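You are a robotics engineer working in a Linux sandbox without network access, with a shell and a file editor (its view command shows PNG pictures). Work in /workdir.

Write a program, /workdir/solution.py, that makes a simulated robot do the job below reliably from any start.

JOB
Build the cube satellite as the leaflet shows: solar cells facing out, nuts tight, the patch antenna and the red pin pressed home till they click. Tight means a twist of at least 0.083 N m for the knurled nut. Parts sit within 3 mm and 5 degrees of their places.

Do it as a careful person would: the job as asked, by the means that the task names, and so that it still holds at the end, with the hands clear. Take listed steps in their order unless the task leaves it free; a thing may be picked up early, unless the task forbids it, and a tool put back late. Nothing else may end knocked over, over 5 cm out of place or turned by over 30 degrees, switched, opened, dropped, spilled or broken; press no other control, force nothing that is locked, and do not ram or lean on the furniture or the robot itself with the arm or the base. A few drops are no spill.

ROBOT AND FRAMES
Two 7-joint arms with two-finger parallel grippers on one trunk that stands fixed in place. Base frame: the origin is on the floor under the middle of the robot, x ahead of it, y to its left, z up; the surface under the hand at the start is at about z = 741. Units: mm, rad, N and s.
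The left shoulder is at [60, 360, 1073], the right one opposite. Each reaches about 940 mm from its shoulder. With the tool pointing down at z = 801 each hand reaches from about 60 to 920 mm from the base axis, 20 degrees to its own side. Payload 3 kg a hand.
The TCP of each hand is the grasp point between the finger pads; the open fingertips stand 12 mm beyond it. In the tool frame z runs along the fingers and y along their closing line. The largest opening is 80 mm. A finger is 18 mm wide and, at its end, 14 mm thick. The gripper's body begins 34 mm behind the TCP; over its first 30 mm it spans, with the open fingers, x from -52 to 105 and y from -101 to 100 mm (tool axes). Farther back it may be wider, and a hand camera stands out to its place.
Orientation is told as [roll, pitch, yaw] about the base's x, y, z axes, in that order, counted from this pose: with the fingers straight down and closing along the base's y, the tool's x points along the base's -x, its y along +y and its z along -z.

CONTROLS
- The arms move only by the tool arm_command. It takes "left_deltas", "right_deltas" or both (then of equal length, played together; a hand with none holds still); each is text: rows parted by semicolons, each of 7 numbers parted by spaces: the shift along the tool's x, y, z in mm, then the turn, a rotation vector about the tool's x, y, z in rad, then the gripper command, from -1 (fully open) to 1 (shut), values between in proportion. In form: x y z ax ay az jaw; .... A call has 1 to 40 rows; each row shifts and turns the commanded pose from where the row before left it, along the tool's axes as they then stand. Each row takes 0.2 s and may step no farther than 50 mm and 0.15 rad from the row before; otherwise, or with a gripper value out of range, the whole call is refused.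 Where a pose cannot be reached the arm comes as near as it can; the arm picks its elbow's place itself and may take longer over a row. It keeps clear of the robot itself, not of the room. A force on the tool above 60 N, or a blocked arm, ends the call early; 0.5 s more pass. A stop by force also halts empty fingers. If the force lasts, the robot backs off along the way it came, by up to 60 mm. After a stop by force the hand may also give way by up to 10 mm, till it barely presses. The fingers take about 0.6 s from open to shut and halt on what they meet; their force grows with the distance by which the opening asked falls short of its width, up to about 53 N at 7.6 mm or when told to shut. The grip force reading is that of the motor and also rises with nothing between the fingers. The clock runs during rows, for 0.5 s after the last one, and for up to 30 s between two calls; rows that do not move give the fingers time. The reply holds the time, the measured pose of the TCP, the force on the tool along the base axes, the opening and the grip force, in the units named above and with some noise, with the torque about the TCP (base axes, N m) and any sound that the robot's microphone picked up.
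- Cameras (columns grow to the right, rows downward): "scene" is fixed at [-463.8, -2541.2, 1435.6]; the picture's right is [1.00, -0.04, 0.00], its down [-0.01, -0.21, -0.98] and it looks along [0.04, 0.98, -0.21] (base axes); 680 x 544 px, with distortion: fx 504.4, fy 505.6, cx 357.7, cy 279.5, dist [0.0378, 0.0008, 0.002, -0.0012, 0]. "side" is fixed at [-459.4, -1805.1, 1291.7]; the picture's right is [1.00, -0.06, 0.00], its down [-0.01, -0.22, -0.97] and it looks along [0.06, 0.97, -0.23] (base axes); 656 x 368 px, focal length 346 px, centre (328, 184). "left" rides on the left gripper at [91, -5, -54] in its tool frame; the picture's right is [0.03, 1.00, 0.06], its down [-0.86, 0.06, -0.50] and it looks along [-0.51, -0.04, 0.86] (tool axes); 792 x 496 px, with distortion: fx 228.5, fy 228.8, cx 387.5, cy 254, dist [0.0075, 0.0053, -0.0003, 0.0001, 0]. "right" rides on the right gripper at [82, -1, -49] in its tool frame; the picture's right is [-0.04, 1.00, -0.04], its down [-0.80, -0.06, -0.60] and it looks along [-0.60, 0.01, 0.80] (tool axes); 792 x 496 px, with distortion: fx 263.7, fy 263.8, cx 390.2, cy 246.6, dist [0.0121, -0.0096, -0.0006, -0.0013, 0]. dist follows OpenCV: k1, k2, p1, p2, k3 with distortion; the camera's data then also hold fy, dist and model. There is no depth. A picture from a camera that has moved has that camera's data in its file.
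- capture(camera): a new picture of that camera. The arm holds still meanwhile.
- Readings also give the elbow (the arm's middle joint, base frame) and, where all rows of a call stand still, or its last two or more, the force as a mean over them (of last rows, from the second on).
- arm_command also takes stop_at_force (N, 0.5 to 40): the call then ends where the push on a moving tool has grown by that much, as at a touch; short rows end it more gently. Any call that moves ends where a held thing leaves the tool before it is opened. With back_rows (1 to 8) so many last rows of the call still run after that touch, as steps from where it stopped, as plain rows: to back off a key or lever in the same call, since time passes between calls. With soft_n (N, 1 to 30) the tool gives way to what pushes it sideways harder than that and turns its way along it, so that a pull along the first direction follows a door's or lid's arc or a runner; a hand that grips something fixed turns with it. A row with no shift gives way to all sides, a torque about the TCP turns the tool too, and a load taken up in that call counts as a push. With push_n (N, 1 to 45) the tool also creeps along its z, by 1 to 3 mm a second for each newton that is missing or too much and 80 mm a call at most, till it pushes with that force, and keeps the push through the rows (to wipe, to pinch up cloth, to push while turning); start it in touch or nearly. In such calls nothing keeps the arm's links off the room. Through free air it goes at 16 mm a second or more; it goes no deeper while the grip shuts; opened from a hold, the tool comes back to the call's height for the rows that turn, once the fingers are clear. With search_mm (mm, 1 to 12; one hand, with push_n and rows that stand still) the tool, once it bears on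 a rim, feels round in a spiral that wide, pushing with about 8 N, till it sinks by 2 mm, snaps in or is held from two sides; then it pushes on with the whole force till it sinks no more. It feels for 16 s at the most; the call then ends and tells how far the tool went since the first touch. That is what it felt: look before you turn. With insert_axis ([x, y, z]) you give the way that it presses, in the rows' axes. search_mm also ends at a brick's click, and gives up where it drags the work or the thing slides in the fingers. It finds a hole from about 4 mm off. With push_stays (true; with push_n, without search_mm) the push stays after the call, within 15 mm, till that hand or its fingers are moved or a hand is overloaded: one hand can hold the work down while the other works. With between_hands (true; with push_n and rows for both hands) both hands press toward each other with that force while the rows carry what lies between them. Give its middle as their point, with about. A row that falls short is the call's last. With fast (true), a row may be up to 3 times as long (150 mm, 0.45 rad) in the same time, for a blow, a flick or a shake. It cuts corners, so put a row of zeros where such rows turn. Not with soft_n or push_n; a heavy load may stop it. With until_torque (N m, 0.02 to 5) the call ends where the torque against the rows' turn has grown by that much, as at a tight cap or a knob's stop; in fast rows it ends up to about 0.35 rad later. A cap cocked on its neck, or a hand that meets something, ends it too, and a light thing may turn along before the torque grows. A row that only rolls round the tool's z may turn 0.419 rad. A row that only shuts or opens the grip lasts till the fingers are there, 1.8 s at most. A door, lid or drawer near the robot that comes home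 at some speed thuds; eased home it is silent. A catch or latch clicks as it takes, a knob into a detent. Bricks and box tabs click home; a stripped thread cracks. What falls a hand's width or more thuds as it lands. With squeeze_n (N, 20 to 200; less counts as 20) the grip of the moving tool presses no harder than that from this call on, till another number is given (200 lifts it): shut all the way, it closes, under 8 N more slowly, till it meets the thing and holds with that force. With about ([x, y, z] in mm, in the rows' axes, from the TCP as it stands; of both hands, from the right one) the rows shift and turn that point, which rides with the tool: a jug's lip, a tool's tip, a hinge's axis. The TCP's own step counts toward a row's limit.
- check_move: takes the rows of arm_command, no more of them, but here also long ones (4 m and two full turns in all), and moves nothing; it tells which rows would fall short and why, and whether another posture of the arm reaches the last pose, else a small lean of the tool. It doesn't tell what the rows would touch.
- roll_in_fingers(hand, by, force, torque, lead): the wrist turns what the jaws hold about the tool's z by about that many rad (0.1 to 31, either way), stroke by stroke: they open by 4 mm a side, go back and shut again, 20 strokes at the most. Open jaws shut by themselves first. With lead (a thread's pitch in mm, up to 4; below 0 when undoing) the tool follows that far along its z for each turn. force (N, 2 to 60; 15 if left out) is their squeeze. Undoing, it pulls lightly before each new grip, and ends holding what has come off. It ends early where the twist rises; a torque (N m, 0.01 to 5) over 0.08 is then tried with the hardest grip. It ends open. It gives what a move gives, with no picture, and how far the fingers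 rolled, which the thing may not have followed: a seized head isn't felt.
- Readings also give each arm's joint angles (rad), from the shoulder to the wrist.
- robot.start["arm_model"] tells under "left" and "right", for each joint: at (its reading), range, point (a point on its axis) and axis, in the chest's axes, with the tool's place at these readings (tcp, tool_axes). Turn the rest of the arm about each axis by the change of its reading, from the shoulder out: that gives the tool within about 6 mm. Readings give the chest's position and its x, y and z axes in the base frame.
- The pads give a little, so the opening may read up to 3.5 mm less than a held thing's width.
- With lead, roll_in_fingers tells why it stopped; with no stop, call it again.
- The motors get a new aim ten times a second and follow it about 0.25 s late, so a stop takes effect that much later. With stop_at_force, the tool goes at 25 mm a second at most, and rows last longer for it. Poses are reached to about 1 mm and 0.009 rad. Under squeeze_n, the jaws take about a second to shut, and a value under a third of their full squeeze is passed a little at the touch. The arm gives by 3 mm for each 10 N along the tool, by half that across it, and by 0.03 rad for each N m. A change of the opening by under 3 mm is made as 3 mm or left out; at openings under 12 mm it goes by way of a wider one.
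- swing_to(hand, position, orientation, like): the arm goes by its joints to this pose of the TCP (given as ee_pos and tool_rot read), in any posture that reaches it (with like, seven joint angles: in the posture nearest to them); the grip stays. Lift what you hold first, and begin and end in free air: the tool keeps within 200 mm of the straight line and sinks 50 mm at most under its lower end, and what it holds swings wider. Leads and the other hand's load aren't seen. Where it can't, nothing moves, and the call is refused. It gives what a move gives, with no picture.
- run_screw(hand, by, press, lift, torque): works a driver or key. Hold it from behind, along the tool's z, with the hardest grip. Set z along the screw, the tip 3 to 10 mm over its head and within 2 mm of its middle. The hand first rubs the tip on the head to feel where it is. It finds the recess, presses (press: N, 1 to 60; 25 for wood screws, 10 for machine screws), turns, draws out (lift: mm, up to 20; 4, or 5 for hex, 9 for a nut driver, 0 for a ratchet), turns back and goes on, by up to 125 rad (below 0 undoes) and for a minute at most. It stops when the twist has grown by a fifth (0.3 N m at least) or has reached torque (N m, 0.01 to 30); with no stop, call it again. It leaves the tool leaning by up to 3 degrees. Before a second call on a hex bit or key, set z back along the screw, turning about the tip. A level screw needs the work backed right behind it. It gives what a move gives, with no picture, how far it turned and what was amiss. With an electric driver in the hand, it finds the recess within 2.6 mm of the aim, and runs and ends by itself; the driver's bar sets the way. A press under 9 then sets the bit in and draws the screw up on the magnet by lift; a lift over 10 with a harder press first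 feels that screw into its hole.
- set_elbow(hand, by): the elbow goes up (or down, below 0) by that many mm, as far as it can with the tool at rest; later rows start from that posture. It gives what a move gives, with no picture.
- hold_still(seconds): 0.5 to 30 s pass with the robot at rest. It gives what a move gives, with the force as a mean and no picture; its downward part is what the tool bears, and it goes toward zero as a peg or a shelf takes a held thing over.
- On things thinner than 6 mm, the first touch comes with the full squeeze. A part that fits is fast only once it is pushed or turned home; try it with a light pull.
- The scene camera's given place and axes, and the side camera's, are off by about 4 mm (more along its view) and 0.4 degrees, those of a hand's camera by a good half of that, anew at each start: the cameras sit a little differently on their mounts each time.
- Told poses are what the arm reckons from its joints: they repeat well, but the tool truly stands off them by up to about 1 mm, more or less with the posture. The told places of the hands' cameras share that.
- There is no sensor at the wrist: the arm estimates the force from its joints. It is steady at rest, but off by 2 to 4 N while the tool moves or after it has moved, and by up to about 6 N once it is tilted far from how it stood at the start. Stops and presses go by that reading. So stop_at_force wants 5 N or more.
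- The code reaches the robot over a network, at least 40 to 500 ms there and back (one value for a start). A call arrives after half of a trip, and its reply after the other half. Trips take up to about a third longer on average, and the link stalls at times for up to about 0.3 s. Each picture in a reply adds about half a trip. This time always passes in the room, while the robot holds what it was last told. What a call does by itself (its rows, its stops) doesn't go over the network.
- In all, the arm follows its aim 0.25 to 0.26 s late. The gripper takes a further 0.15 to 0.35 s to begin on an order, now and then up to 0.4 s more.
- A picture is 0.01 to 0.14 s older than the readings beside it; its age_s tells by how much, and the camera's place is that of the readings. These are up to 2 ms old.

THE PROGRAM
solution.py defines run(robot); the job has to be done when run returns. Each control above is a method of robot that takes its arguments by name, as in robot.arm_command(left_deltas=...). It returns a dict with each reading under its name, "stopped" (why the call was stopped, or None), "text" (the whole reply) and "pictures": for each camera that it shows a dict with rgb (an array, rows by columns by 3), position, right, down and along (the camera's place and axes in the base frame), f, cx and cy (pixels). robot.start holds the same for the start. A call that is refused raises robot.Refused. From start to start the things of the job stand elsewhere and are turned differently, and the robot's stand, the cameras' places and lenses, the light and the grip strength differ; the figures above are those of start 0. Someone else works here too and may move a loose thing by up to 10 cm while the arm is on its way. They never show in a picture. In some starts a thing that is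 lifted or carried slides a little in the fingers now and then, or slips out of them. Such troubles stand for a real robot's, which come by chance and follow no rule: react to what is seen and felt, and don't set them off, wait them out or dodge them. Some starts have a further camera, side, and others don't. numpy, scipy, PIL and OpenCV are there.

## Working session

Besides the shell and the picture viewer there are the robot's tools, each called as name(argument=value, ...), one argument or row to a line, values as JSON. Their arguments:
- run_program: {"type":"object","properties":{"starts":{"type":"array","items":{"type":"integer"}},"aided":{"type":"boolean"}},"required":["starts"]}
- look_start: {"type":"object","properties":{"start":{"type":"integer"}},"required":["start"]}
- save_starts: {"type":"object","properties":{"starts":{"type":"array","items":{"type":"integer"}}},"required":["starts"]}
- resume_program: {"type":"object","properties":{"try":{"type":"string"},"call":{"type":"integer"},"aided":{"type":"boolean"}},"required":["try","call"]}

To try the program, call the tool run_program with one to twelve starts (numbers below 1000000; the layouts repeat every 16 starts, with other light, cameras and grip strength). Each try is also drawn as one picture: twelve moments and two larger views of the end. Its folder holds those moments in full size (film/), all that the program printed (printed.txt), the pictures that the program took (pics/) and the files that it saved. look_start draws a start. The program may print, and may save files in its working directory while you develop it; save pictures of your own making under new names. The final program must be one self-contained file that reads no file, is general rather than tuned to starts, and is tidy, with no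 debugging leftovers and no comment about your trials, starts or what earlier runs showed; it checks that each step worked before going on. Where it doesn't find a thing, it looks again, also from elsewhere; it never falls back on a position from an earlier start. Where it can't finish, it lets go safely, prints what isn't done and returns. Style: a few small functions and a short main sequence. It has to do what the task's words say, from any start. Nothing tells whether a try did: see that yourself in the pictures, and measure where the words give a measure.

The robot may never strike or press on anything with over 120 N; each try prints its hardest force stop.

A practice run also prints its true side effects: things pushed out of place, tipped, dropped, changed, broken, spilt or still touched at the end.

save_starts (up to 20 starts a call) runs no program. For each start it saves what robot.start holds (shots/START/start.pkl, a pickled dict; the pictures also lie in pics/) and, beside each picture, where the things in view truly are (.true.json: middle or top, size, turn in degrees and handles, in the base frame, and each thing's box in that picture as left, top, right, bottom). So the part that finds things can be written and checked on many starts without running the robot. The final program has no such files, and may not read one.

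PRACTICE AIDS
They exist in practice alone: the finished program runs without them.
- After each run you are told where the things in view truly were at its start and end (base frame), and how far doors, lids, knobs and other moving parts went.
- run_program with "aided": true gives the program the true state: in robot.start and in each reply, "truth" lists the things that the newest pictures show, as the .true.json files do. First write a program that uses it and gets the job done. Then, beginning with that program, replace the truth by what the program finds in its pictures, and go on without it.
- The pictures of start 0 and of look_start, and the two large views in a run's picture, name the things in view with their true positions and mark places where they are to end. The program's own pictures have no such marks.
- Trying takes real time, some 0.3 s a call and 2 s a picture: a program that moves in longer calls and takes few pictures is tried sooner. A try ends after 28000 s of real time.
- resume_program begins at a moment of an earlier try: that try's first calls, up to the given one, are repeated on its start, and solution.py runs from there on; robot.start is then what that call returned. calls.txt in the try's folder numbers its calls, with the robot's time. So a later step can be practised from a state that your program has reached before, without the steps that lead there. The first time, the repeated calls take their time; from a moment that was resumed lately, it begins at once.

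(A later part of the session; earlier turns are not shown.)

View /workdir/v/t.png

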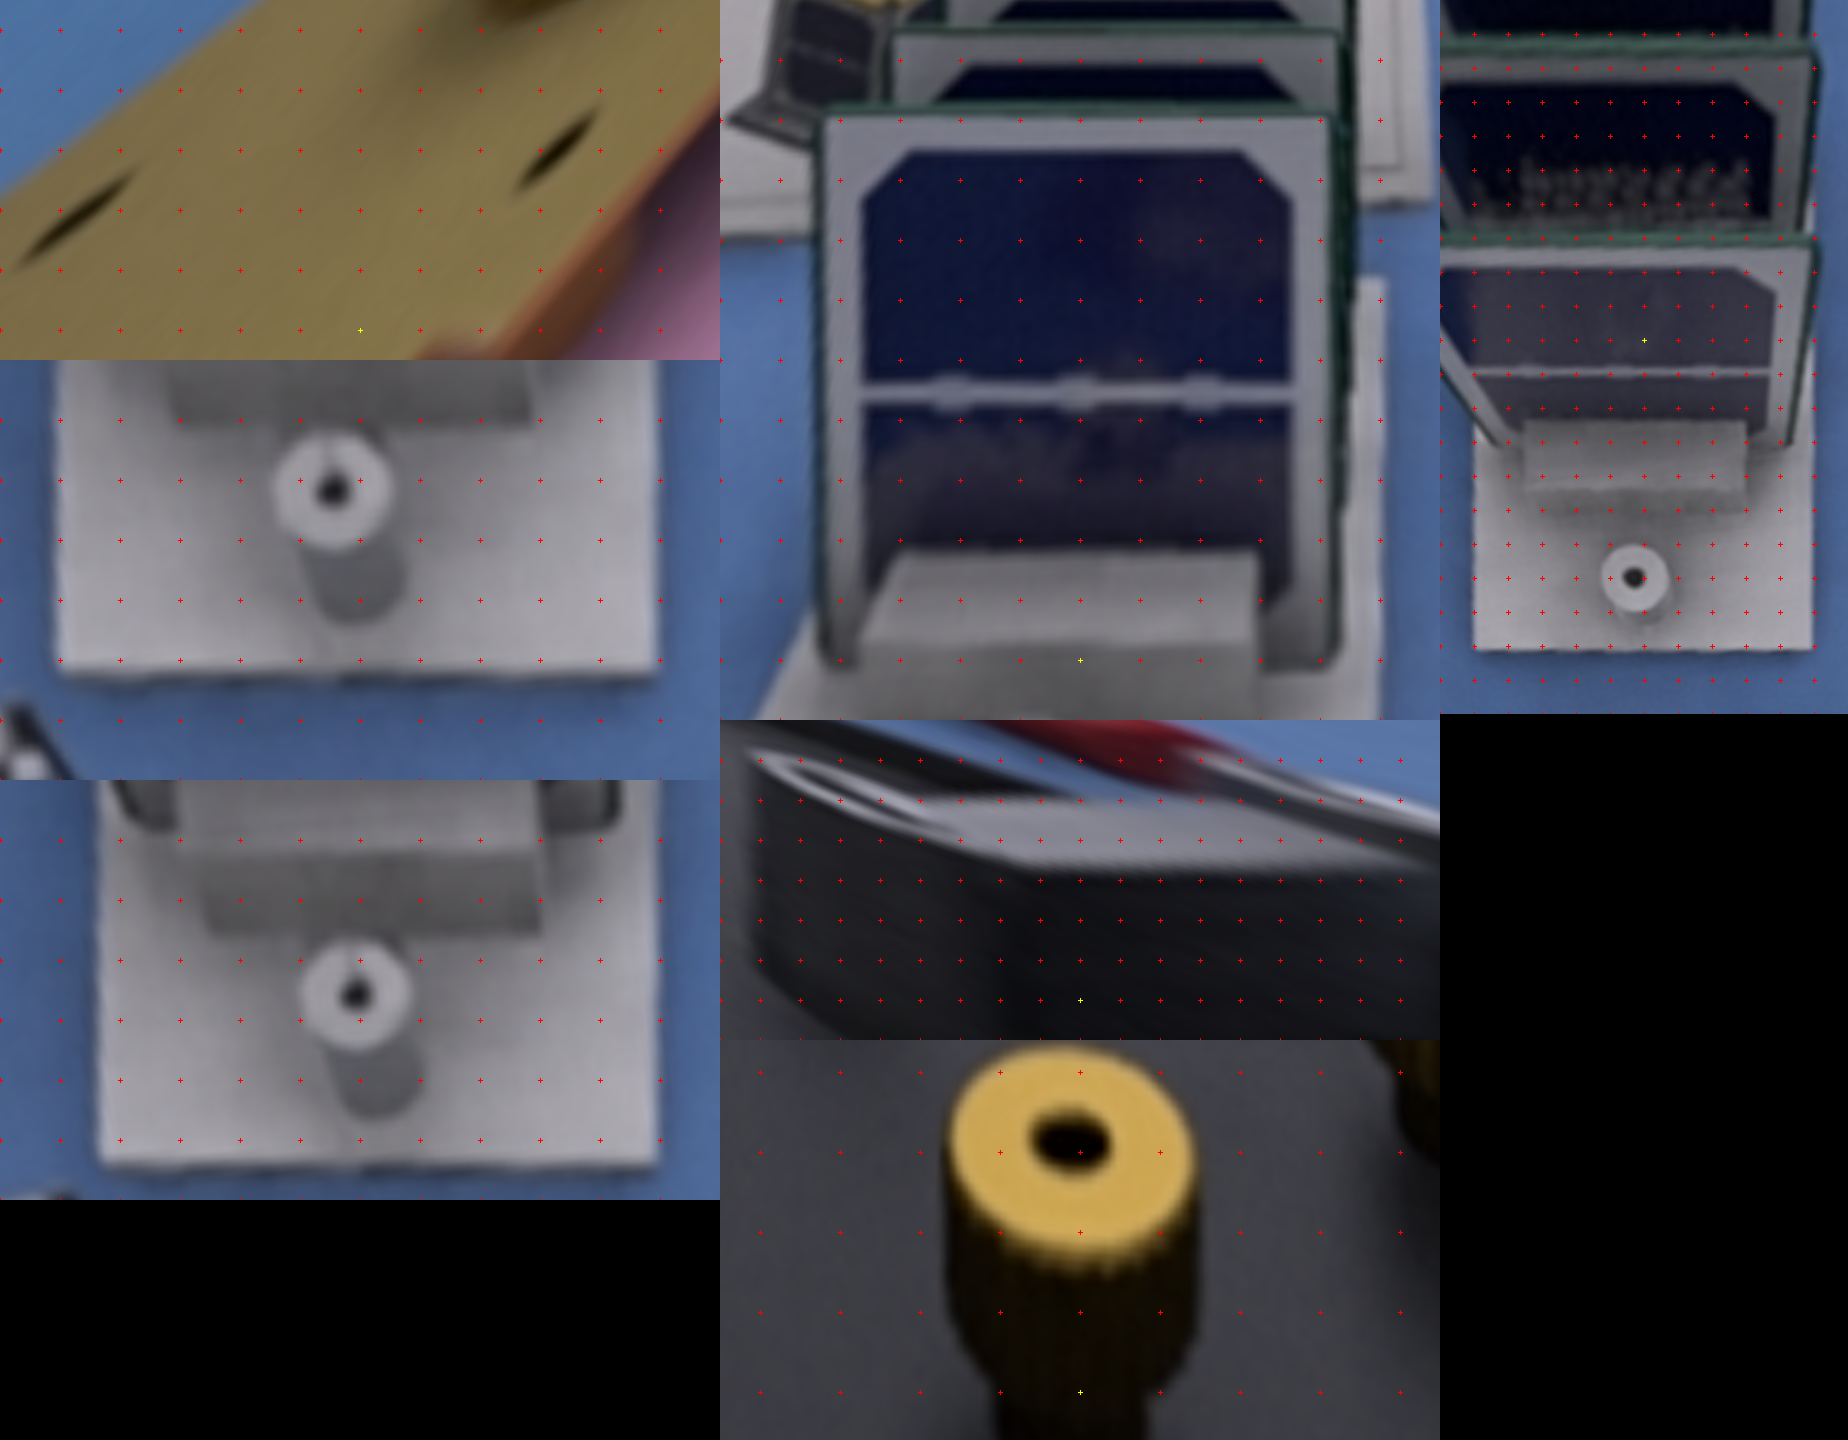

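```bash
cd /workdir && ls && cat src/*.py && cat dev.py
```

```text
cal0.pkl
cal0b.pkl
cal0l.pkl
dev.py
lib0.py
pics
runs
shots
solution.py
src
start0
t1.py
t2.py
t3.py
t4.py
truth_all.txt
v
vis0.py
"""Builds the cube satellite with two arms, guided by the hand cameras."""
from dataclasses import dataclass
from functools import cached_property

import cv2
import numpy as np
from scipy import ndimage
from scipy.spatial.transform import Rotation

X, Y, Z = np.eye(3)


class Trouble(Exception):
    """A step that did not work out."""


# ---------------------------------------------------------------- poses (4 x 4, mm)

def pose(position=(0, 0, 0), turn=(0, 0, 0)):
    T = np.eye(4)
    T[:3, :3], T[:3, 3] = Rotation.from_rotvec(turn).as_matrix(), position
    return T


def shift(x=0.0, y=0.0, z=0.0):
    return pose((x, y, z))


def spin(angle, axis=Z):
    return pose(turn=angle * np.asarray(axis, float))


def inv(T):
    return np.linalg.inv(T)


def apply(T, points):
    return np.asarray(points, float) @ T[:3, :3].T + T[:3, 3]


def turn_of(T):
    return Rotation.from_matrix(T[:3, :3]).as_rotvec()


def yaw_of(T):
    return np.arctan2(T[1, 0], T[0, 0])


def norm(v):
    return np.linalg.norm(v, axis=-1)


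def unit(v):
    return v / np.maximum(norm(v), 1e-9)[..., None]


def wrap(angle, period=2 * np.pi):
    return (angle + period / 2) % period - period / 2


DOWN = spin(np.pi, Y)


# ---------------------------------------------------------------- shapes as edges and solid boxes

class Shape:
    """Edge samples (point, tangent, two face normals, outline radius) and boxes that hide things."""

    def __init__(self, pitch=2.5):
        self.pitch, self.edges, self.boxes = pitch, np.zeros((0, 13)), np.zeros((0, 2, 3))

    def add(self, points, tangent, one, other, radius=0.0):
        columns = [np.broadcast_to(c, points.shape) for c in (points, tangent, one, other)]
        self.edges = np.vstack([self.edges, np.hstack(columns + [np.full((len(points), 1), radius)])])
        return self

    def line(self, a, b, one=Z, other=Z, radius=0.0):
        a, b = np.array(a, float), np.array(b, float)
        n = max(1, round(norm(b - a) / self.pitch))
        return self.add(a + np.outer((np.arange(n) + 0.5) / n, b - a), unit(b - a), one, other, radius)

    def ring(self, x, y, z, r, face=Z, rim=False):
        angle = np.linspace(0, 2 * np.pi, max(12, 2 * round(1.5 * np.pi * r / self.pitch)), endpoint=False)
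        out = np.outer(np.cos(angle), X) + np.outer(np.sin(angle), Y)
        return self.add([x, y, z] + r * out, np.cross(Z, out), face, out if rim else face)

    def rect(self, xs, ys, z, face=Z, rim=False):
        for side, x, y in zip((-1, 1), sorted(xs), sorted(ys)):
            self.line((x, ys[0], z), (x, ys[1], z), face, side * X if rim else face)
            self.line((xs[0], y, z), (xs[1], y, z), face, side * Y if rim else face)
        return self

    def solid(self, xs, ys, zs):
        self.boxes = np.concatenate([self.boxes, [np.sort([xs, ys, zs]).T]])
        return self

    def posts(self, xs, ys, zs):
        for i, x in zip((-1, 1), sorted(xs)):
            for j, y in zip((-1, 1), sorted(ys)):
                self.line((x, y, zs[0]), (x, y, zs[1]), i * X, j * Y)
        return self

    def box(self, xs, ys, zs):
        return self.rect(xs, ys, zs[1], rim=True).posts(xs, ys, zs).solid(xs, ys, zs)

    def barrel(self, x, y, r, zs):
        for side in (-r, r):
            self.line((x, y, zs[0]), (x, y, zs[1]), radius=side)
        return self.solid((x - 0.7 * r, x + 0.7 * r), (y - 0.7 * r, y + 0.7 * r), zs)

    def drum(self, x, y, r, zs):
        return self.ring(x, y, zs[1], r, rim=True).barrel(x, y, r, zs)

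    def join(self, other, T=np.eye(4), edges=True):
        """Takes in another shape, which T turns by right angles at most."""
        if edges:
            e = other.edges
            turned = (e[:, 3:12].reshape(-1, 3, 3) @ T[:3, :3].T).reshape(-1, 9)
            self.edges = np.vstack([self.edges, np.hstack([apply(T, e[:, :3]), turned, e[:, 12:]])])
        self.boxes = np.concatenate([self.boxes, np.sort(apply(T, other.boxes), axis=1)])
        return self

    def hides(self, points, eye):
        """Which points lie behind a box, as seen from the eye (all in the shape's own axes)."""
        with np.errstate(divide="ignore", invalid="ignore"):
            t = (self.boxes[None] + [[0.15], [-0.15]] - points[:, None, None]) / (eye - points)[:, None, None]
        enter, leave = t.min(2).max(2), t.max(2).min(2)
        return ((enter < leave) & (leave > 0) & (enter < 1)).any(1)


def hand_shape(opening):
    """The hand in tool axes, a little oversize."""
    hand = Shape().solid((-34, 31), (-104, 104), (-125, -35))
    for side in (-1, 1):
        inner = side * (opening / 2 - 1.5)
        hand.solid((-11, 11), (inner, inner + side * 19), (-12, 13))
        hand.solid((-13, 13), (inner + side * 2, inner + side * 31), (-40, -8))
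    return hand


# ---------------------------------------------------------------- pictures and edge fitting

@dataclass
class Thing:
    shape: Shape
    T: np.ndarray
    scale: float = 1.0
    support: float = 0.0

    def at(self, points):
        return apply(self.T, self.scale * np.asarray(points, float))

    def local(self, points):
        return apply(inv(self.T), points) / self.scale


class View:
    """One picture of a hand camera. `lens` holds the correction of the camera's told place."""

    def __init__(self, picture, lens, others=()):
        self.rgb, self.lens, self.others = picture["rgb"], lens, list(others)
        self.image = cv2.GaussianBlur(self.rgb.astype(np.float32), (0, 0), 0.7)
        self.told = shift(*picture["position"])
        axes = np.array([picture["right"], picture["down"], picture["along"]]).T
        self.told[:3, :3] = Rotation.from_matrix(axes).as_matrix()
        self.focal = np.array([picture["f"], picture.get("fy", picture["f"])])
        self.centre = np.array([picture["cx"], picture["cy"]])
        self.dist = np.array(picture.get("dist", np.zeros(5)), float)

    @property
    def T(self):
        return self.told @ self.lens

    def pixels(self, points, T=None):
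        c = apply(inv(self.T if T is None else T), points)
        x, y = (np.clip(c[..., i] / np.maximum(c[..., 2], 1e-3), -2.6, 2.6) for i in (0, 1))
        k1, k2, p1, p2, k3 = self.dist
        r2 = x * x + y * y
        gain = 1 + r2 * (k1 + r2 * (k2 + r2 * k3))
        uv = np.stack([x * gain + 2 * p1 * x * y + p2 * (r2 + 2 * x * x),
                       y * gain + p1 * (r2 + 2 * y * y) + 2 * p2 * x * y], -1) * self.focal + self.centre
        folded = (1 + r2 * (3 * k1 + r2 * (5 * k2 + 7 * r2 * k3)) < 0.3) | (r2 > 6.7)
        return np.where(folded[..., None], -1e3, uv)

    def rays(self, uv):
        flat = cv2.undistortPoints(np.reshape((uv - self.centre) / self.focal, (-1, 1, 2)), np.eye(3), self.dist)
        return unit(np.c_[flat[:, 0], np.ones(len(flat))] @ self.T[:3, :3].T)

    def sees(self, points, others=()):
        uv = self.pixels(points)
        seen = ((uv > 4) & (uv < np.array(self.rgb.shape[1::-1]) - 5)).all(-1)
        for thing in [*self.others, *others]:
            seen[seen] = ~thing.shape.hides(thing.local(points[seen]), thing.local(self.T[:3, 3]))
        return seen

    def sample(self, uv, image=None):
        uv = uv.astype(np.float32)
        return cv2.remap(self.image if image is None else image, uv[..., 0], uv[..., 1], cv2.INTER_LINEAR,
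                         borderMode=cv2.BORDER_REPLICATE)

    def outline(self, thing, others=()):
        """The thing's visible edge points (own axes), with their pixels and normals in the picture."""
        e = thing.shape.edges
        sight = thing.local(self.T[:3, 3]) - e[:, :3]
        points = e[:, :3] + e[:, 12:] * unit(np.cross(e[:, 3:6], sight))
        keep = ((e[:, 6:9] * sight).sum(1) > 0) | ((e[:, 9:12] * sight).sum(1) > 0) | (e[:, 12] != 0)
        keep[keep] = self.sees(thing.at(points[keep]), [thing, *others])
        points = points[keep]
        uv = self.pixels(thing.at(points))
        along = self.pixels(thing.at(points + e[keep, 3:6])) - uv
        keep = norm(along) > 0.15
        return points[keep], uv[keep], unit(along[keep])[:, ::-1] * [1, -1]

    @cached_property
    def grain(self):
        """Edge strength (up to 1) times the cosine and sine of twice the edge's direction."""
        gx, gy = (cv2.Sobel(self.image, -1, *d) / 8 / (0.5 + self.image.mean(2, keepdims=True) / 200)
                  for d in ((1, 0), (0, 1)))
        grain = np.dstack([(gx * gx - gy * gy).sum(2), 2 * (gx * gy).sum(2)])
        size = np.maximum(norm(grain), 1e-6)[..., None]
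        return cv2.GaussianBlur(grain / size * size ** 0.5 / (size ** 0.5 + 12), (0, 0), 0.7)

    def match(self, uv, normal):
        """How well edges with these normals lie at these pixels: a mean over the last axis but one."""
        twice = np.stack([normal[..., 0] ** 2 - normal[..., 1] ** 2, 2 * normal[..., 0] * normal[..., 1]], -1)
        return (self.sample(uv, self.grain) * twice).sum(-1).mean(-1)

    def edges_moved(self, uv, normal, reach):
        """Offset (px) and weight along each normal, for the best shift of the whole outline."""
        moves = np.mgrid[-reach:reach + 1, -reach:reach + 1].reshape(2, -1).T
        some = slice(None, None, 1 + len(uv) // 300)
        score = self.match(uv[some] + moves[:, None], normal[some]) / (1 + (norm(moves) / reach / 3) ** 2)
        return normal @ moves[score.argmax()], np.full(len(uv), 4 * max(score.max(), 0) ** 2)

    def edges_near(self, uv, normal, reach):
        """Offset (px) and weight of the clearest colour step along each normal."""
        steps = np.arange(-reach - 1.0, reach + 1.01, 0.5)
        line = uv[:, None] + steps[:, None] * normal[:, None]
        aside = normal[:, None, ::-1] * [1, -1]
        colour = sum(self.sample(line + k * aside) for k in (-1, 0, 1)) / 3
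        slope = norm(colour[:, 2:] - colour[:, :-2]) / (0.5 + colour.mean((1, 2))[:, None] / 200)
        before, here, after = slope[:, :-2], slope[:, 1:-1], slope[:, 2:]
        peak = (here >= before) & (here > after)
        offset = steps[2:-2] + 0.25 * (after - before) / np.maximum(2 * here - before - after, 1e-6)
        worth = peak * here ** 2 / (here ** 2 + 10 ** 2)
        best = np.arange(len(uv)), (worth * np.sqrt(here) / (1 + (1.5 * offset / reach) ** 2)).argmax(1)
        return np.where(peak[best], offset[best], 0), worth[best]


FLAT = (5, 5, 1, 1e-4, 1e-4, 0.3, 1e-5)


def fit(things, views, spread=FLAT, reaches=(12, 6, 3, 2, 2, 1.5, 1.5), lens_spread=None):
    """Moves the things till their edges lie on those in the pictures, and sets their support (0 to 1).

    spread: how far each thing may stray from its given pose (shift, turn, scale), in base axes.
    lens_spread: if given, the place of the camera on the hand is corrected as well.
    """
    given = [(thing.T.copy(), thing.scale) for thing in things]
    lens = views[0].lens
    given_lens = lens.copy()
    sigma = np.r_[np.broadcast_to(spread, (len(things), 7)).ravel(), np.repeat(lens_spread or (1e-6, 1e-6), 3)]
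    state = np.zeros(len(sigma))
    for reach in reaches:
        H, g = np.diag(sigma ** -2.0), -state / sigma ** 2
        for i, thing in enumerate(things):
            index = np.r_[7 * i:7 * i + 7, len(sigma) - 6:len(sigma)]
            agree = [np.zeros(5)]
            for view in views:
                points, uv, normal = view.outline(thing, [t for t in things if t is not thing])
                if len(points) < 3:
                    continue
                offset, worth = (view.edges_moved if reach > 4 else view.edges_near)(uv, normal, reach)
                J = edge_jacobian(view, thing, thing.at(points), normal)
                weight = worth / (1 + (offset / (0.3 * reach)) ** 2) ** 2 / 0.6 ** 2
                H[np.ix_(index, index)] += J.T @ (J * weight[:, None])
                g[index] += J.T @ (weight * offset)
                agree.append(worth * (abs(offset) < 0.8))
            thing.support = np.concatenate(agree).mean()
        state += np.linalg.solve(H, g)
        for thing, (T, scale), s in zip(things, given, state[:-6].reshape(-1, 7)):
            thing.T = shift(*(T[:3, 3] + s[:3])) @ pose(turn=s[3:6]) @ shift(*-T[:3, 3]) @ T
            thing.scale = scale * (1 + s[6])
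        lens[:] = given_lens @ pose(state[-6:-3], state[-3:])
    return things


def edge_jacobian(view, thing, points, normal):
    """How far edge points move along their normals per change of the thing's pose and scale, and of the lens."""
    uv = view.pixels(points)
    grad = np.stack([((view.pixels(points + 0.05 * axis) - uv) * normal).sum(1) / 0.05 for axis in (X, Y, Z)], 1)
    arm, R = points - thing.T[:3, 3], view.T[:3, :3]
    return np.c_[grad, np.cross(arm, grad), (arm * grad).sum(1),
                 -grad @ R, -np.cross(points - view.T[:3, 3], grad) @ R]
import glob,pickle,json,sys,os
for _f in sorted(glob.glob('/workdir/src/*.py')): exec(compile(open(_f).read(),_f,'exec'))
np.set_printoptions(suppress=True,precision=3,linewidth=200)
from vis0 import loadp,save,grid
def told_tool(r,side):
    T=shift(*r[side+'_ee_pos']); T[:3,:3]=Rotation.from_euler('xyz',r[side+'_tool_rot']).as_matrix(); return T@DOWN
def mount_of(start,side):
    return inv(told_tool(start,side))@View(start['pictures'][side],np.eye(4)).told
def mkview(f,lens,mount,opening=80):
    v=View(loadp(f),lens); v.others=[Thing(hand_shape(opening),v.told@inv(mount))]; return v
def overlay(v,things,z=3,size=None,marks=True):
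    uvs=[v.outline(t,[o for o in things if o is not t]) for t in things]
    al=np.vstack([u[1] for u in uvs])
    if len(al)==0: return np.zeros((size or 100,size or 100,3),np.uint8)
    c=(al.min(0)+al.max(0))/2; h=(al.max(0)-al.min(0)).max()/2+8
    if size: z=size/(2*h)
    n=int(round(2*h*z)); M=np.array([[-z,0,(c[0]+h)*z],[0,-z,(c[1]+h)*z]])
    im=cv2.warpAffine(np.ascontiguousarray(v.rgb),M,(size or n,size or n),flags=cv2.INTER_CUBIC)
    for _,uv,nr in uvs:
        if not len(uv) or not marks: continue
        o,w=v.edges_near(uv,nr,1.5)
        for p,a,b in zip(uv@M[:,:2].T+M[:,2],o,w):
            cv2.circle(im,(int(p[0]*8),int(p[1]*8)),8,(0,255,0) if abs(a)<.8 and b>.4 else (255,0,0),-1,cv2.LINE_AA,3)
    return im
def ortho(v,T,xs,ys,z,res,gridmm=10):
    u,w=np.meshgrid(np.arange(xs[0],xs[1],1/res),np.arange(ys[1],ys[0],-1/res))
    uv=v.pixels(apply(T,np.stack([u,w,u*0+z],-1))).astype(np.float32)
    im=cv2.remap(np.ascontiguousarray(v.rgb),uv[...,0],uv[...,1],cv2.INTER_CUBIC)
    if gridmm:
        for x in np.arange(np.ceil(xs[0]/gridmm)*gridmm,xs[1],gridmm):
            for y in np.arange(np.ceil(ys[0]/gridmm)*gridmm,ys[1],gridmm):
                cv2.drawMarker(im,(int(round((x-xs[0])*res)),int(round((ys[1]-y)*res))),(255,0,0) if x or y else (255,255,0),0,4)
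    return im
```

```bash
cd /workdir && cat lib0.py vis0.py && head -c 6000 truth_all.txt
```

```text
import numpy as np, pickle
from scipy.spatial.transform import Rotation as Rot
R0 = np.diag([-1.0, 1.0, -1.0])
def rpy2R(r): return Rot.from_euler('xyz', r).as_matrix() @ R0
def R2rpy(R): return Rot.from_matrix(R @ R0).as_euler('xyz')
class Arm:
    def __init__(s, robot, side):
        s.robot, s.side = robot, side
        s.take(robot.start); s.jaw=-1
    def take(s, r):
        s.r = r
        s.p = np.array(r[s.side+'_ee_pos']); s.R = rpy2R(r[s.side+'_tool_rot'])
        return r
    def rows(s, p, R, step=45, turn=0.14):
        rv = Rot.from_matrix(s.R.T @ R).as_rotvec()
        d = np.array(p) - s.p
        n = int(max(1, np.ceil(np.linalg.norm(d)/step), np.ceil(np.linalg.norm(rv)/turn)))
        out=[]; Rc=s.R
        for i in range(n):
            out.append(list(Rc.T@d/n)+list(rv/n)+[s.jaw]); Rc = Rc@Rot.from_rotvec(rv/n).as_matrix()
        return out
    def send(s, rows, **kw):
        t = '; '.join(' '.join('%.4f'%v for v in r) for r in rows)
        return s.take(s.robot.arm_command(**{s.side+'_deltas': t}, **kw))
    def go(s, p, rpy=None, step=45, **kw):
        R = s.R if rpy is None else rpy2R(rpy)
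        r = s.send(s.rows(p, R, step), **kw)
        print(s.side, 'go', np.round(p,1), rpy, '->', s.p, r[s.side+'_tool_rot'], r['stopped'], r[s.side+'_joint angles'], r[s.side+'_wrist_force'], list(r['pictures']))
        return r
    def snap(s, name):
        r = s.robot.capture(camera=s.side)
        pickle.dump(r, open(name+'.pkl','wb'))
        return r
def cam_tool(arm, robot):
    c = robot.start['pictures'][arm.side]; s = robot.start
    R = rpy2R(s[arm.side+'_tool_rot']); p = np.array(s[arm.side+'_ee_pos'])
    return R.T@(c['position']-p), R.T@c['along']
def look(arm, target, dist, rpy, name):
    t, a = cam_tool(arm, arm.robot); R = rpy2R(rpy)
    p = np.array(target) - dist*(R@a) - R@t
    arm.go(p, rpy); arm.snap(name)
def jaw(a, w, n=4, **kw):
    a.jaw = 1-w/40
    r = a.send([[0,0,0,0,0,0,a.jaw]]*n, **kw); print('jaw',w,'->',r[a.side+'_gripper_width'],r[a.side+'_finger_force'],r[a.side+'_wrist_force'],r['stopped']); return r
def still(a,t=1):
    r=a.take(a.robot.hold_still(seconds=t)); print('still',a.p,r[a.side+'_wrist_force'],r[a.side+'_ft_torque'],r[a.side+'_gripper_width']); return r
def show(r,names):
    for t in r.get('truth',[]):
        if any(n in t['name'] for n in names): print('   ',t['name'],t['centre'],t['yaw'],t['tilt'],t['foot_top_z'])
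import pickle,numpy as np,cv2,json
def loadp(f):
    if f.endswith('.pkl'):
        return list(pickle.load(open(f,'rb'))['pictures'].values())[0]
    p=json.load(open(f.replace('.png','.json'))); p={k:(np.array(v) if isinstance(v,list) else v) for k,v in p.items()}
    p['rgb']=cv2.imread(f)[...,::-1].copy(); return p
def K(p): return np.array([[p['f'],0,p['cx']],[0,p.get('fy',p['f']),p['cy']],[0,0,1]])
def ray(p,u,v):
    x,y=cv2.undistortPoints(np.array([[[u,v]]],float),K(p),np.array(p['dist'],float))[0,0]
    d=p['along']+p['right']*x+p['down']*y; return p['position'],d/np.linalg.norm(d)
def proj(p,X):
    X=np.asarray(X,float); sh=X.shape[:-1]
    c=(X.reshape(-1,3)-p['position'])@np.array([p['right'],p['down'],p['along']]).T
    x=c[:,0]/c[:,2];y=c[:,1]/c[:,2];k1,k2,p1,p2,k3=p['dist'];r2=x*x+y*y
    g=1+k1*r2+k2*r2*r2
    xd=x*g+2*p1*x*y+p2*(r2+2*x*x);yd=y*g+p1*(r2+2*y*y)+2*p2*x*y
    return np.stack([xd*p['f']+p['cx'],yd*p['fy']+p['cy']],-1).reshape(sh+(2,))
def tri(rays):
    A=np.zeros((3,3));b=np.zeros(3)
    for o,d in rays:
        M=np.eye(3)-np.outer(d,d);A+=M;b+=M@o
    return np.linalg.solve(A,b)
def plane(p,o,ex,ey,w,h,res,interp=cv2.INTER_CUBIC):
    u,v=np.meshgrid(np.arange(int(w*res))/res,np.arange(int(h*res))/res)
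    X=np.array(o)+u[...,None]*np.array(ex)+v[...,None]*np.array(ey)
    m=proj(p,X).astype(np.float32)
    return cv2.remap(p['rgb'],m[...,0],m[...,1],interp)
def top(p,c,z,w,res):
    return plane(p,[c[0]+w/2,c[1]+w/2,z],[0,-1,0],[-1,0,0],w,w,res)
def save(f,im): cv2.imwrite(f,np.ascontiguousarray(im[...,::-1]))
def crop(p,X,half,z):
    u,v=proj(p,np.array(X,float)); u,v=int(u),int(v)
    im=cv2.copyMakeBorder(p['rgb'],200,200,200,200,cv2.BORDER_CONSTANT)[v+200-half:v+200+half,u+200-half:u+200+half][::-1,::-1]
    return cv2.resize(im,None,fx=z,fy=z,interpolation=cv2.INTER_CUBIC)
def grid(ims,n):
    ims=list(ims)
    while len(ims)%n: ims.append(ims[0]*0)
    return np.vstack([np.hstack(ims[i:i+n]) for i in range(0,len(ims),n)])
== start 0 [525.4, 157.9, 1056.8] [0.0, 0.0, 0.0] [510.5, -234.4, 1000.1] [0.0, 0.002, 0.0] [0.1, -0.0, 1073.1] [('scene', (544, 680, 3), 504.4), ('right', (496, 792, 3), 263.7), ('left', (496, 792, 3), 228.5), ('side', (368, 656, 3), 345.5)]
   antenna deck [812.0, 284.0, 769.0] [98.0, 98.0, 48.0] 80.0 0 [745.0, 793.0] 
   battery board [829.0, 164.0, 759.0] [86.0, 86.0, 29.0] -17.0 0 [745.0, 774.0] 
   computer board [681.0, 295.0, 759.0] [86.0, 86.0, 29.0] 168.0 0 [745.0, 774.0] 
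   knurled nut [642.0, -310.0, 754.0] [16.0, 16.0, 17.0] 131.0 0 [745.0, 762.0] 
   knurled nut [654.0, -253.0, 754.0] [16.0, 16.0, 17.0] -36.0 0 [745.0, 762.0] 
   knurled nut [663.0, -342.0, 754.0] [16.0, 16.0, 17.0] -165.0 0 [745.0, 762.0] 
   radio board [675.0, 128.0, 753.0] [86.0, 86.0, 16.0] 116.0 0 [745.0, 760.0] 
   satellite frame [645.0, -115.0, 804.0] [127.0, 127.0, 125.0] 92.0 0 [741.0, 866.0] 
   solar panel [818.0, -105.0, 792.0] [86.0, 2.0, 92.0] -99.0 1 [746.0, 838.0] 
   solar panel [852.0, -110.0, 792.0] [86.0, 2.0, 92.0] -99.0 1 [746.0, 838.0] 
   solar panel [886.0, -116.0, 792.0] [86.0, 2.0, 92.0] -99.0 1 [746.0, 838.0] 
   solar panel [919.0, -121.0, 792.0] [86.0, 2.0, 92.0] -99.0 1 [746.0, 838.0] 
   spacer bar [702.0, -382.0, 759.0] [10.0, 68.0, 27.0] 117.0 0 [745.0, 773.0] 
   spacer bar [718.0, -256.0, 759.0] [10.0, 68.0, 27.0] -68.0 0 [745.0, 773.0] 
   spacer bar [726.0, -283.0, 759.0] [10.0, 68.0, 27.0] -68.0 0 [745.0, 773.0] 
   spacer bar [731.0, -333.0, 759.0] [10.0, 68.0, 27.0] 94.0 0 [745.0, 773.0] 
== start 1 [486.9, 353.1, 1009.0] [0.0, 0.0, 0.0] [659.4, -164.7, 1106.7] [0.0, 0.0, 0.0] [-0.1, 0.0, 1073.0] [('scene', (544, 680, 3), 344.7), ('right', (496, 792, 3), 207.6), ('left', (496, 792, 3), 279.1), ('side', (368, 656, 3), 415.7)]
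   antenna deck [670.0, 446.0, 777.0] [98.0, 98.0, 48.0] -69.0 0 [753.0, 801.0] 
   battery board [814.0, 366.0, 768.0] [86.0, 86.0, 29.0] 49.0 0 [753.0, 782.0] 
   computer board [777.0, 506.0, 768.0] [86.0, 86.0, 29.0] -169.0 0 [753.0, 782.0] 
   knurled nut [670.0, -204.0, 761.0] [16.0, 16.0, 17.0] -104.0 0 [753.0, 770.0] 
   knurled nut [680.0, -147.0, 761.0] [16.0, 16.0, 17.0] -99.0 0 [753.0, 770.0] 
   knurled nut [704.0, -237.0, 761.0] [16.0, 16.0, 17.0] 151.0 0 [753.0, 770.0] 
   radio board [700.0, 311.0, 761.0] [86.0, 86.0, 16.0] -114.0 0 [753.0, 769.0] 
   satellite frame [641.0, 29.0, 812.0] [128.0, 128.0, 126.0] -172.0 0 [749.0, 875.0] 
   solar panel [798.0, 31.0, 800.0] [86.0, 2.0, 92.0] -86.0 1 [754.0, 846.0] 
   solar panel [832.0, 33.0, 800.0] [86.0, 2.0, 92.0] -86.0 1 [754.0, 846.0] 
   solar panel [866.0, 35.0, 800.0] [86.0, 2.0, 92.0] -86.0 1 [754.0, 846.0] 
   solar panel [901.0, 38.0, 800.0] [86.0, 2.0, 92.0] -86.0 1 [754.0, 846.0] 
   spacer bar [734.0, -137.0, 767.0] [10.0, 69.0, 27.0] -72.0 0 [753.0, 780.0] 
   spacer bar [743.0, -183.0, 767.0] [10.0, 69.0, 27.0] -98.0 0 [753.0, 780.0] 
   spacer bar [769.0, -269.0, 767.0] [10.0, 69.0, 27.0] 128.0 0 [753.0, 780.0] 
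   spacer bar [782.0, -231.0, 767.0] [10.0, 69.0, 27.0] 111.0 0 [753.0, 780.0] 
== start 2 [533.6, 263.2, 1094.2] [0.0, 0.0, 0.001] [609.8, -200.3, 1026.2] [0.002, 0.002, -0.004] [-0.1, -0.1, 1073.1] [('scene', (544, 680, 3), 343.3), ('right', (496, 792, 3), 272.6), ('left', (496, 792, 3), 230.5), ('side', (368, 656, 3), 505.5)]
   antenna deck [741.0, 400.0, 763.0] [96.0, 96.0, 47.0] 93.0 0 [739.0, 787.0] 
   battery board [873.0, 294.0, 754.0] [85.0, 85.0, 28.0] -13.0 0 [739.0, 768.0] 
   computer board [857.0, 419.0, 754.0] [85.0, 85.0, 28.0] -151.0 0 [739.0, 768.0] 
   knurled nut [711.0, -315.0, 748.0] [15.0, 15.0, 16.0] -73.0 0 [740.0, 756.0] 
   knurled nut [736.0, -338.0, 748.0] [15.0, 15.0, 16.0] 24.0 0 [740.0, 756.0] 
   knurled nut [749.0, -239.0, 748.0] [15.0, 15.0, 16.0] 167.0 0 [740.0, 756.0] 
   radio board [770.0, 246.0, 747.0] [85.0, 85.0, 15.0] 104.0 0 [739.0, 755.0] 
   satellite frame [837.0, 9.0, 797.0] [125.0, 125.0, 123.0] -30.0 0 [735.0, 858.0] 
   solar panel [707.0, -152.0, 785.0] [85.0, 2.0, 90.0] -100.0 1 [740.0, 830.0] 
   solar panel [740.0, -158.0, 785.0] [85.0, 2.0, 90.0] -100.0 1 [740.0, 830.0] 
   solar panel [773.0, -164.0, 785.0] [85.0, 2.0, 90.0] -100.0 1 [740.0, 830.0] 
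   solar panel [806.0, -169.0, 785.0] [85.0, 2.0, 90.0] -100.0 1 [740.0, 830.0] 
   spacer bar [800.0, -401.0, 753.0] [10.0, 67.0, 27.0] -147.0 0 [740.0, 766.0] 
   spacer bar [809.0, -275.0, 753.0] [10.0, 67.0, 27.0] 68.0 0 [740.0, 766.0] 
   spacer bar [810.0, -304.0, 753.0] [10.0, 67.0, 27.0] -116.0 0 [740.0, 766.0] 
   spacer bar [815.0, -338.0, 753.0] [10.0, 67.0, 27.0] -109.0 0 [740.0, 766.0] 
== start 3 [559.8, 277.2, 1028.0] [0.0, -0.002, 0.0] [496.6, -228.5, 1026.0] [0.0, 0.002, 0.002] [0.2, 0.1, 1073.1] [('scene', (544, 680, 3), 376.1), ('right', (496, 792, 3), 224.0), ('left', (496, 792, 3), 184.2), ('side', (368, 656, 3), 339.5)]
   antenna deck [668.0, -274.0, 775.0] [96.0, 96.0, 47.0] -93.0 0 [751.0, 798.0] 
   battery board [788.0, -414.0, 765.0] [84.0, 84.0, 28.0] -172.0 0 [751.0, 779.0] 
   computer board [789.0, -287.0, 765.0] [84.0, 84.0, 28.0] 130.0 0 [751.0, 779.0] 
   knurled nut [700.0, 354.0, 760.0] [15.0, 15.0, 16.0] -12.0 0 [751.0, 768.0] 
   knurled nut [753.0, 365.0, 760.0] [15.0, 15.0, 16.0] -104.0 0 [751.0, 768.0] 
   knurled nut [800.0, 349.0, 760.0] [15.0, 15.0, 16.0] 58.0 0 [751.0, 768.0] 
   radio board [646.0, -399.0, 759.0] [84.0, 84.0, 15.0] -42.0 0 [751.0, 766.0] 
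   satellite frame [782.0, 80.0, 809.0] [125.0, 125.0, 123.0] -107.0 0 [747.0, 870.0] 
   solar panel [732.0, -65.0, 797.0] [84.0, 2.0, 90.0] -101.0 1 [752.0, 842.0] 
   solar panel [765.0, -72.0, 797.0] [84.0, 2.0, 90.0] -101.0 1 [752.0, 842.0] 
   solar panel [798.0, -79.0, 797.0] [84.0, 2.0, 90.0] -101.0 1 [752.0, 842.0] 
   solar panel [831.0, -85.0, 797.0] [84.0, 2.0, 90.0] -101.0 1 [752.0, 842.0] 
   spacer bar [659.0, 287.0, 765.0] [10.0, 67.0, 27.0] -180.0 0 [751.0, 778.0] 
   spacer bar [713.0, 297.0, 765.0] [10.0, 67.0, 27.0] -21.0 0 [751.0, 778.0
```

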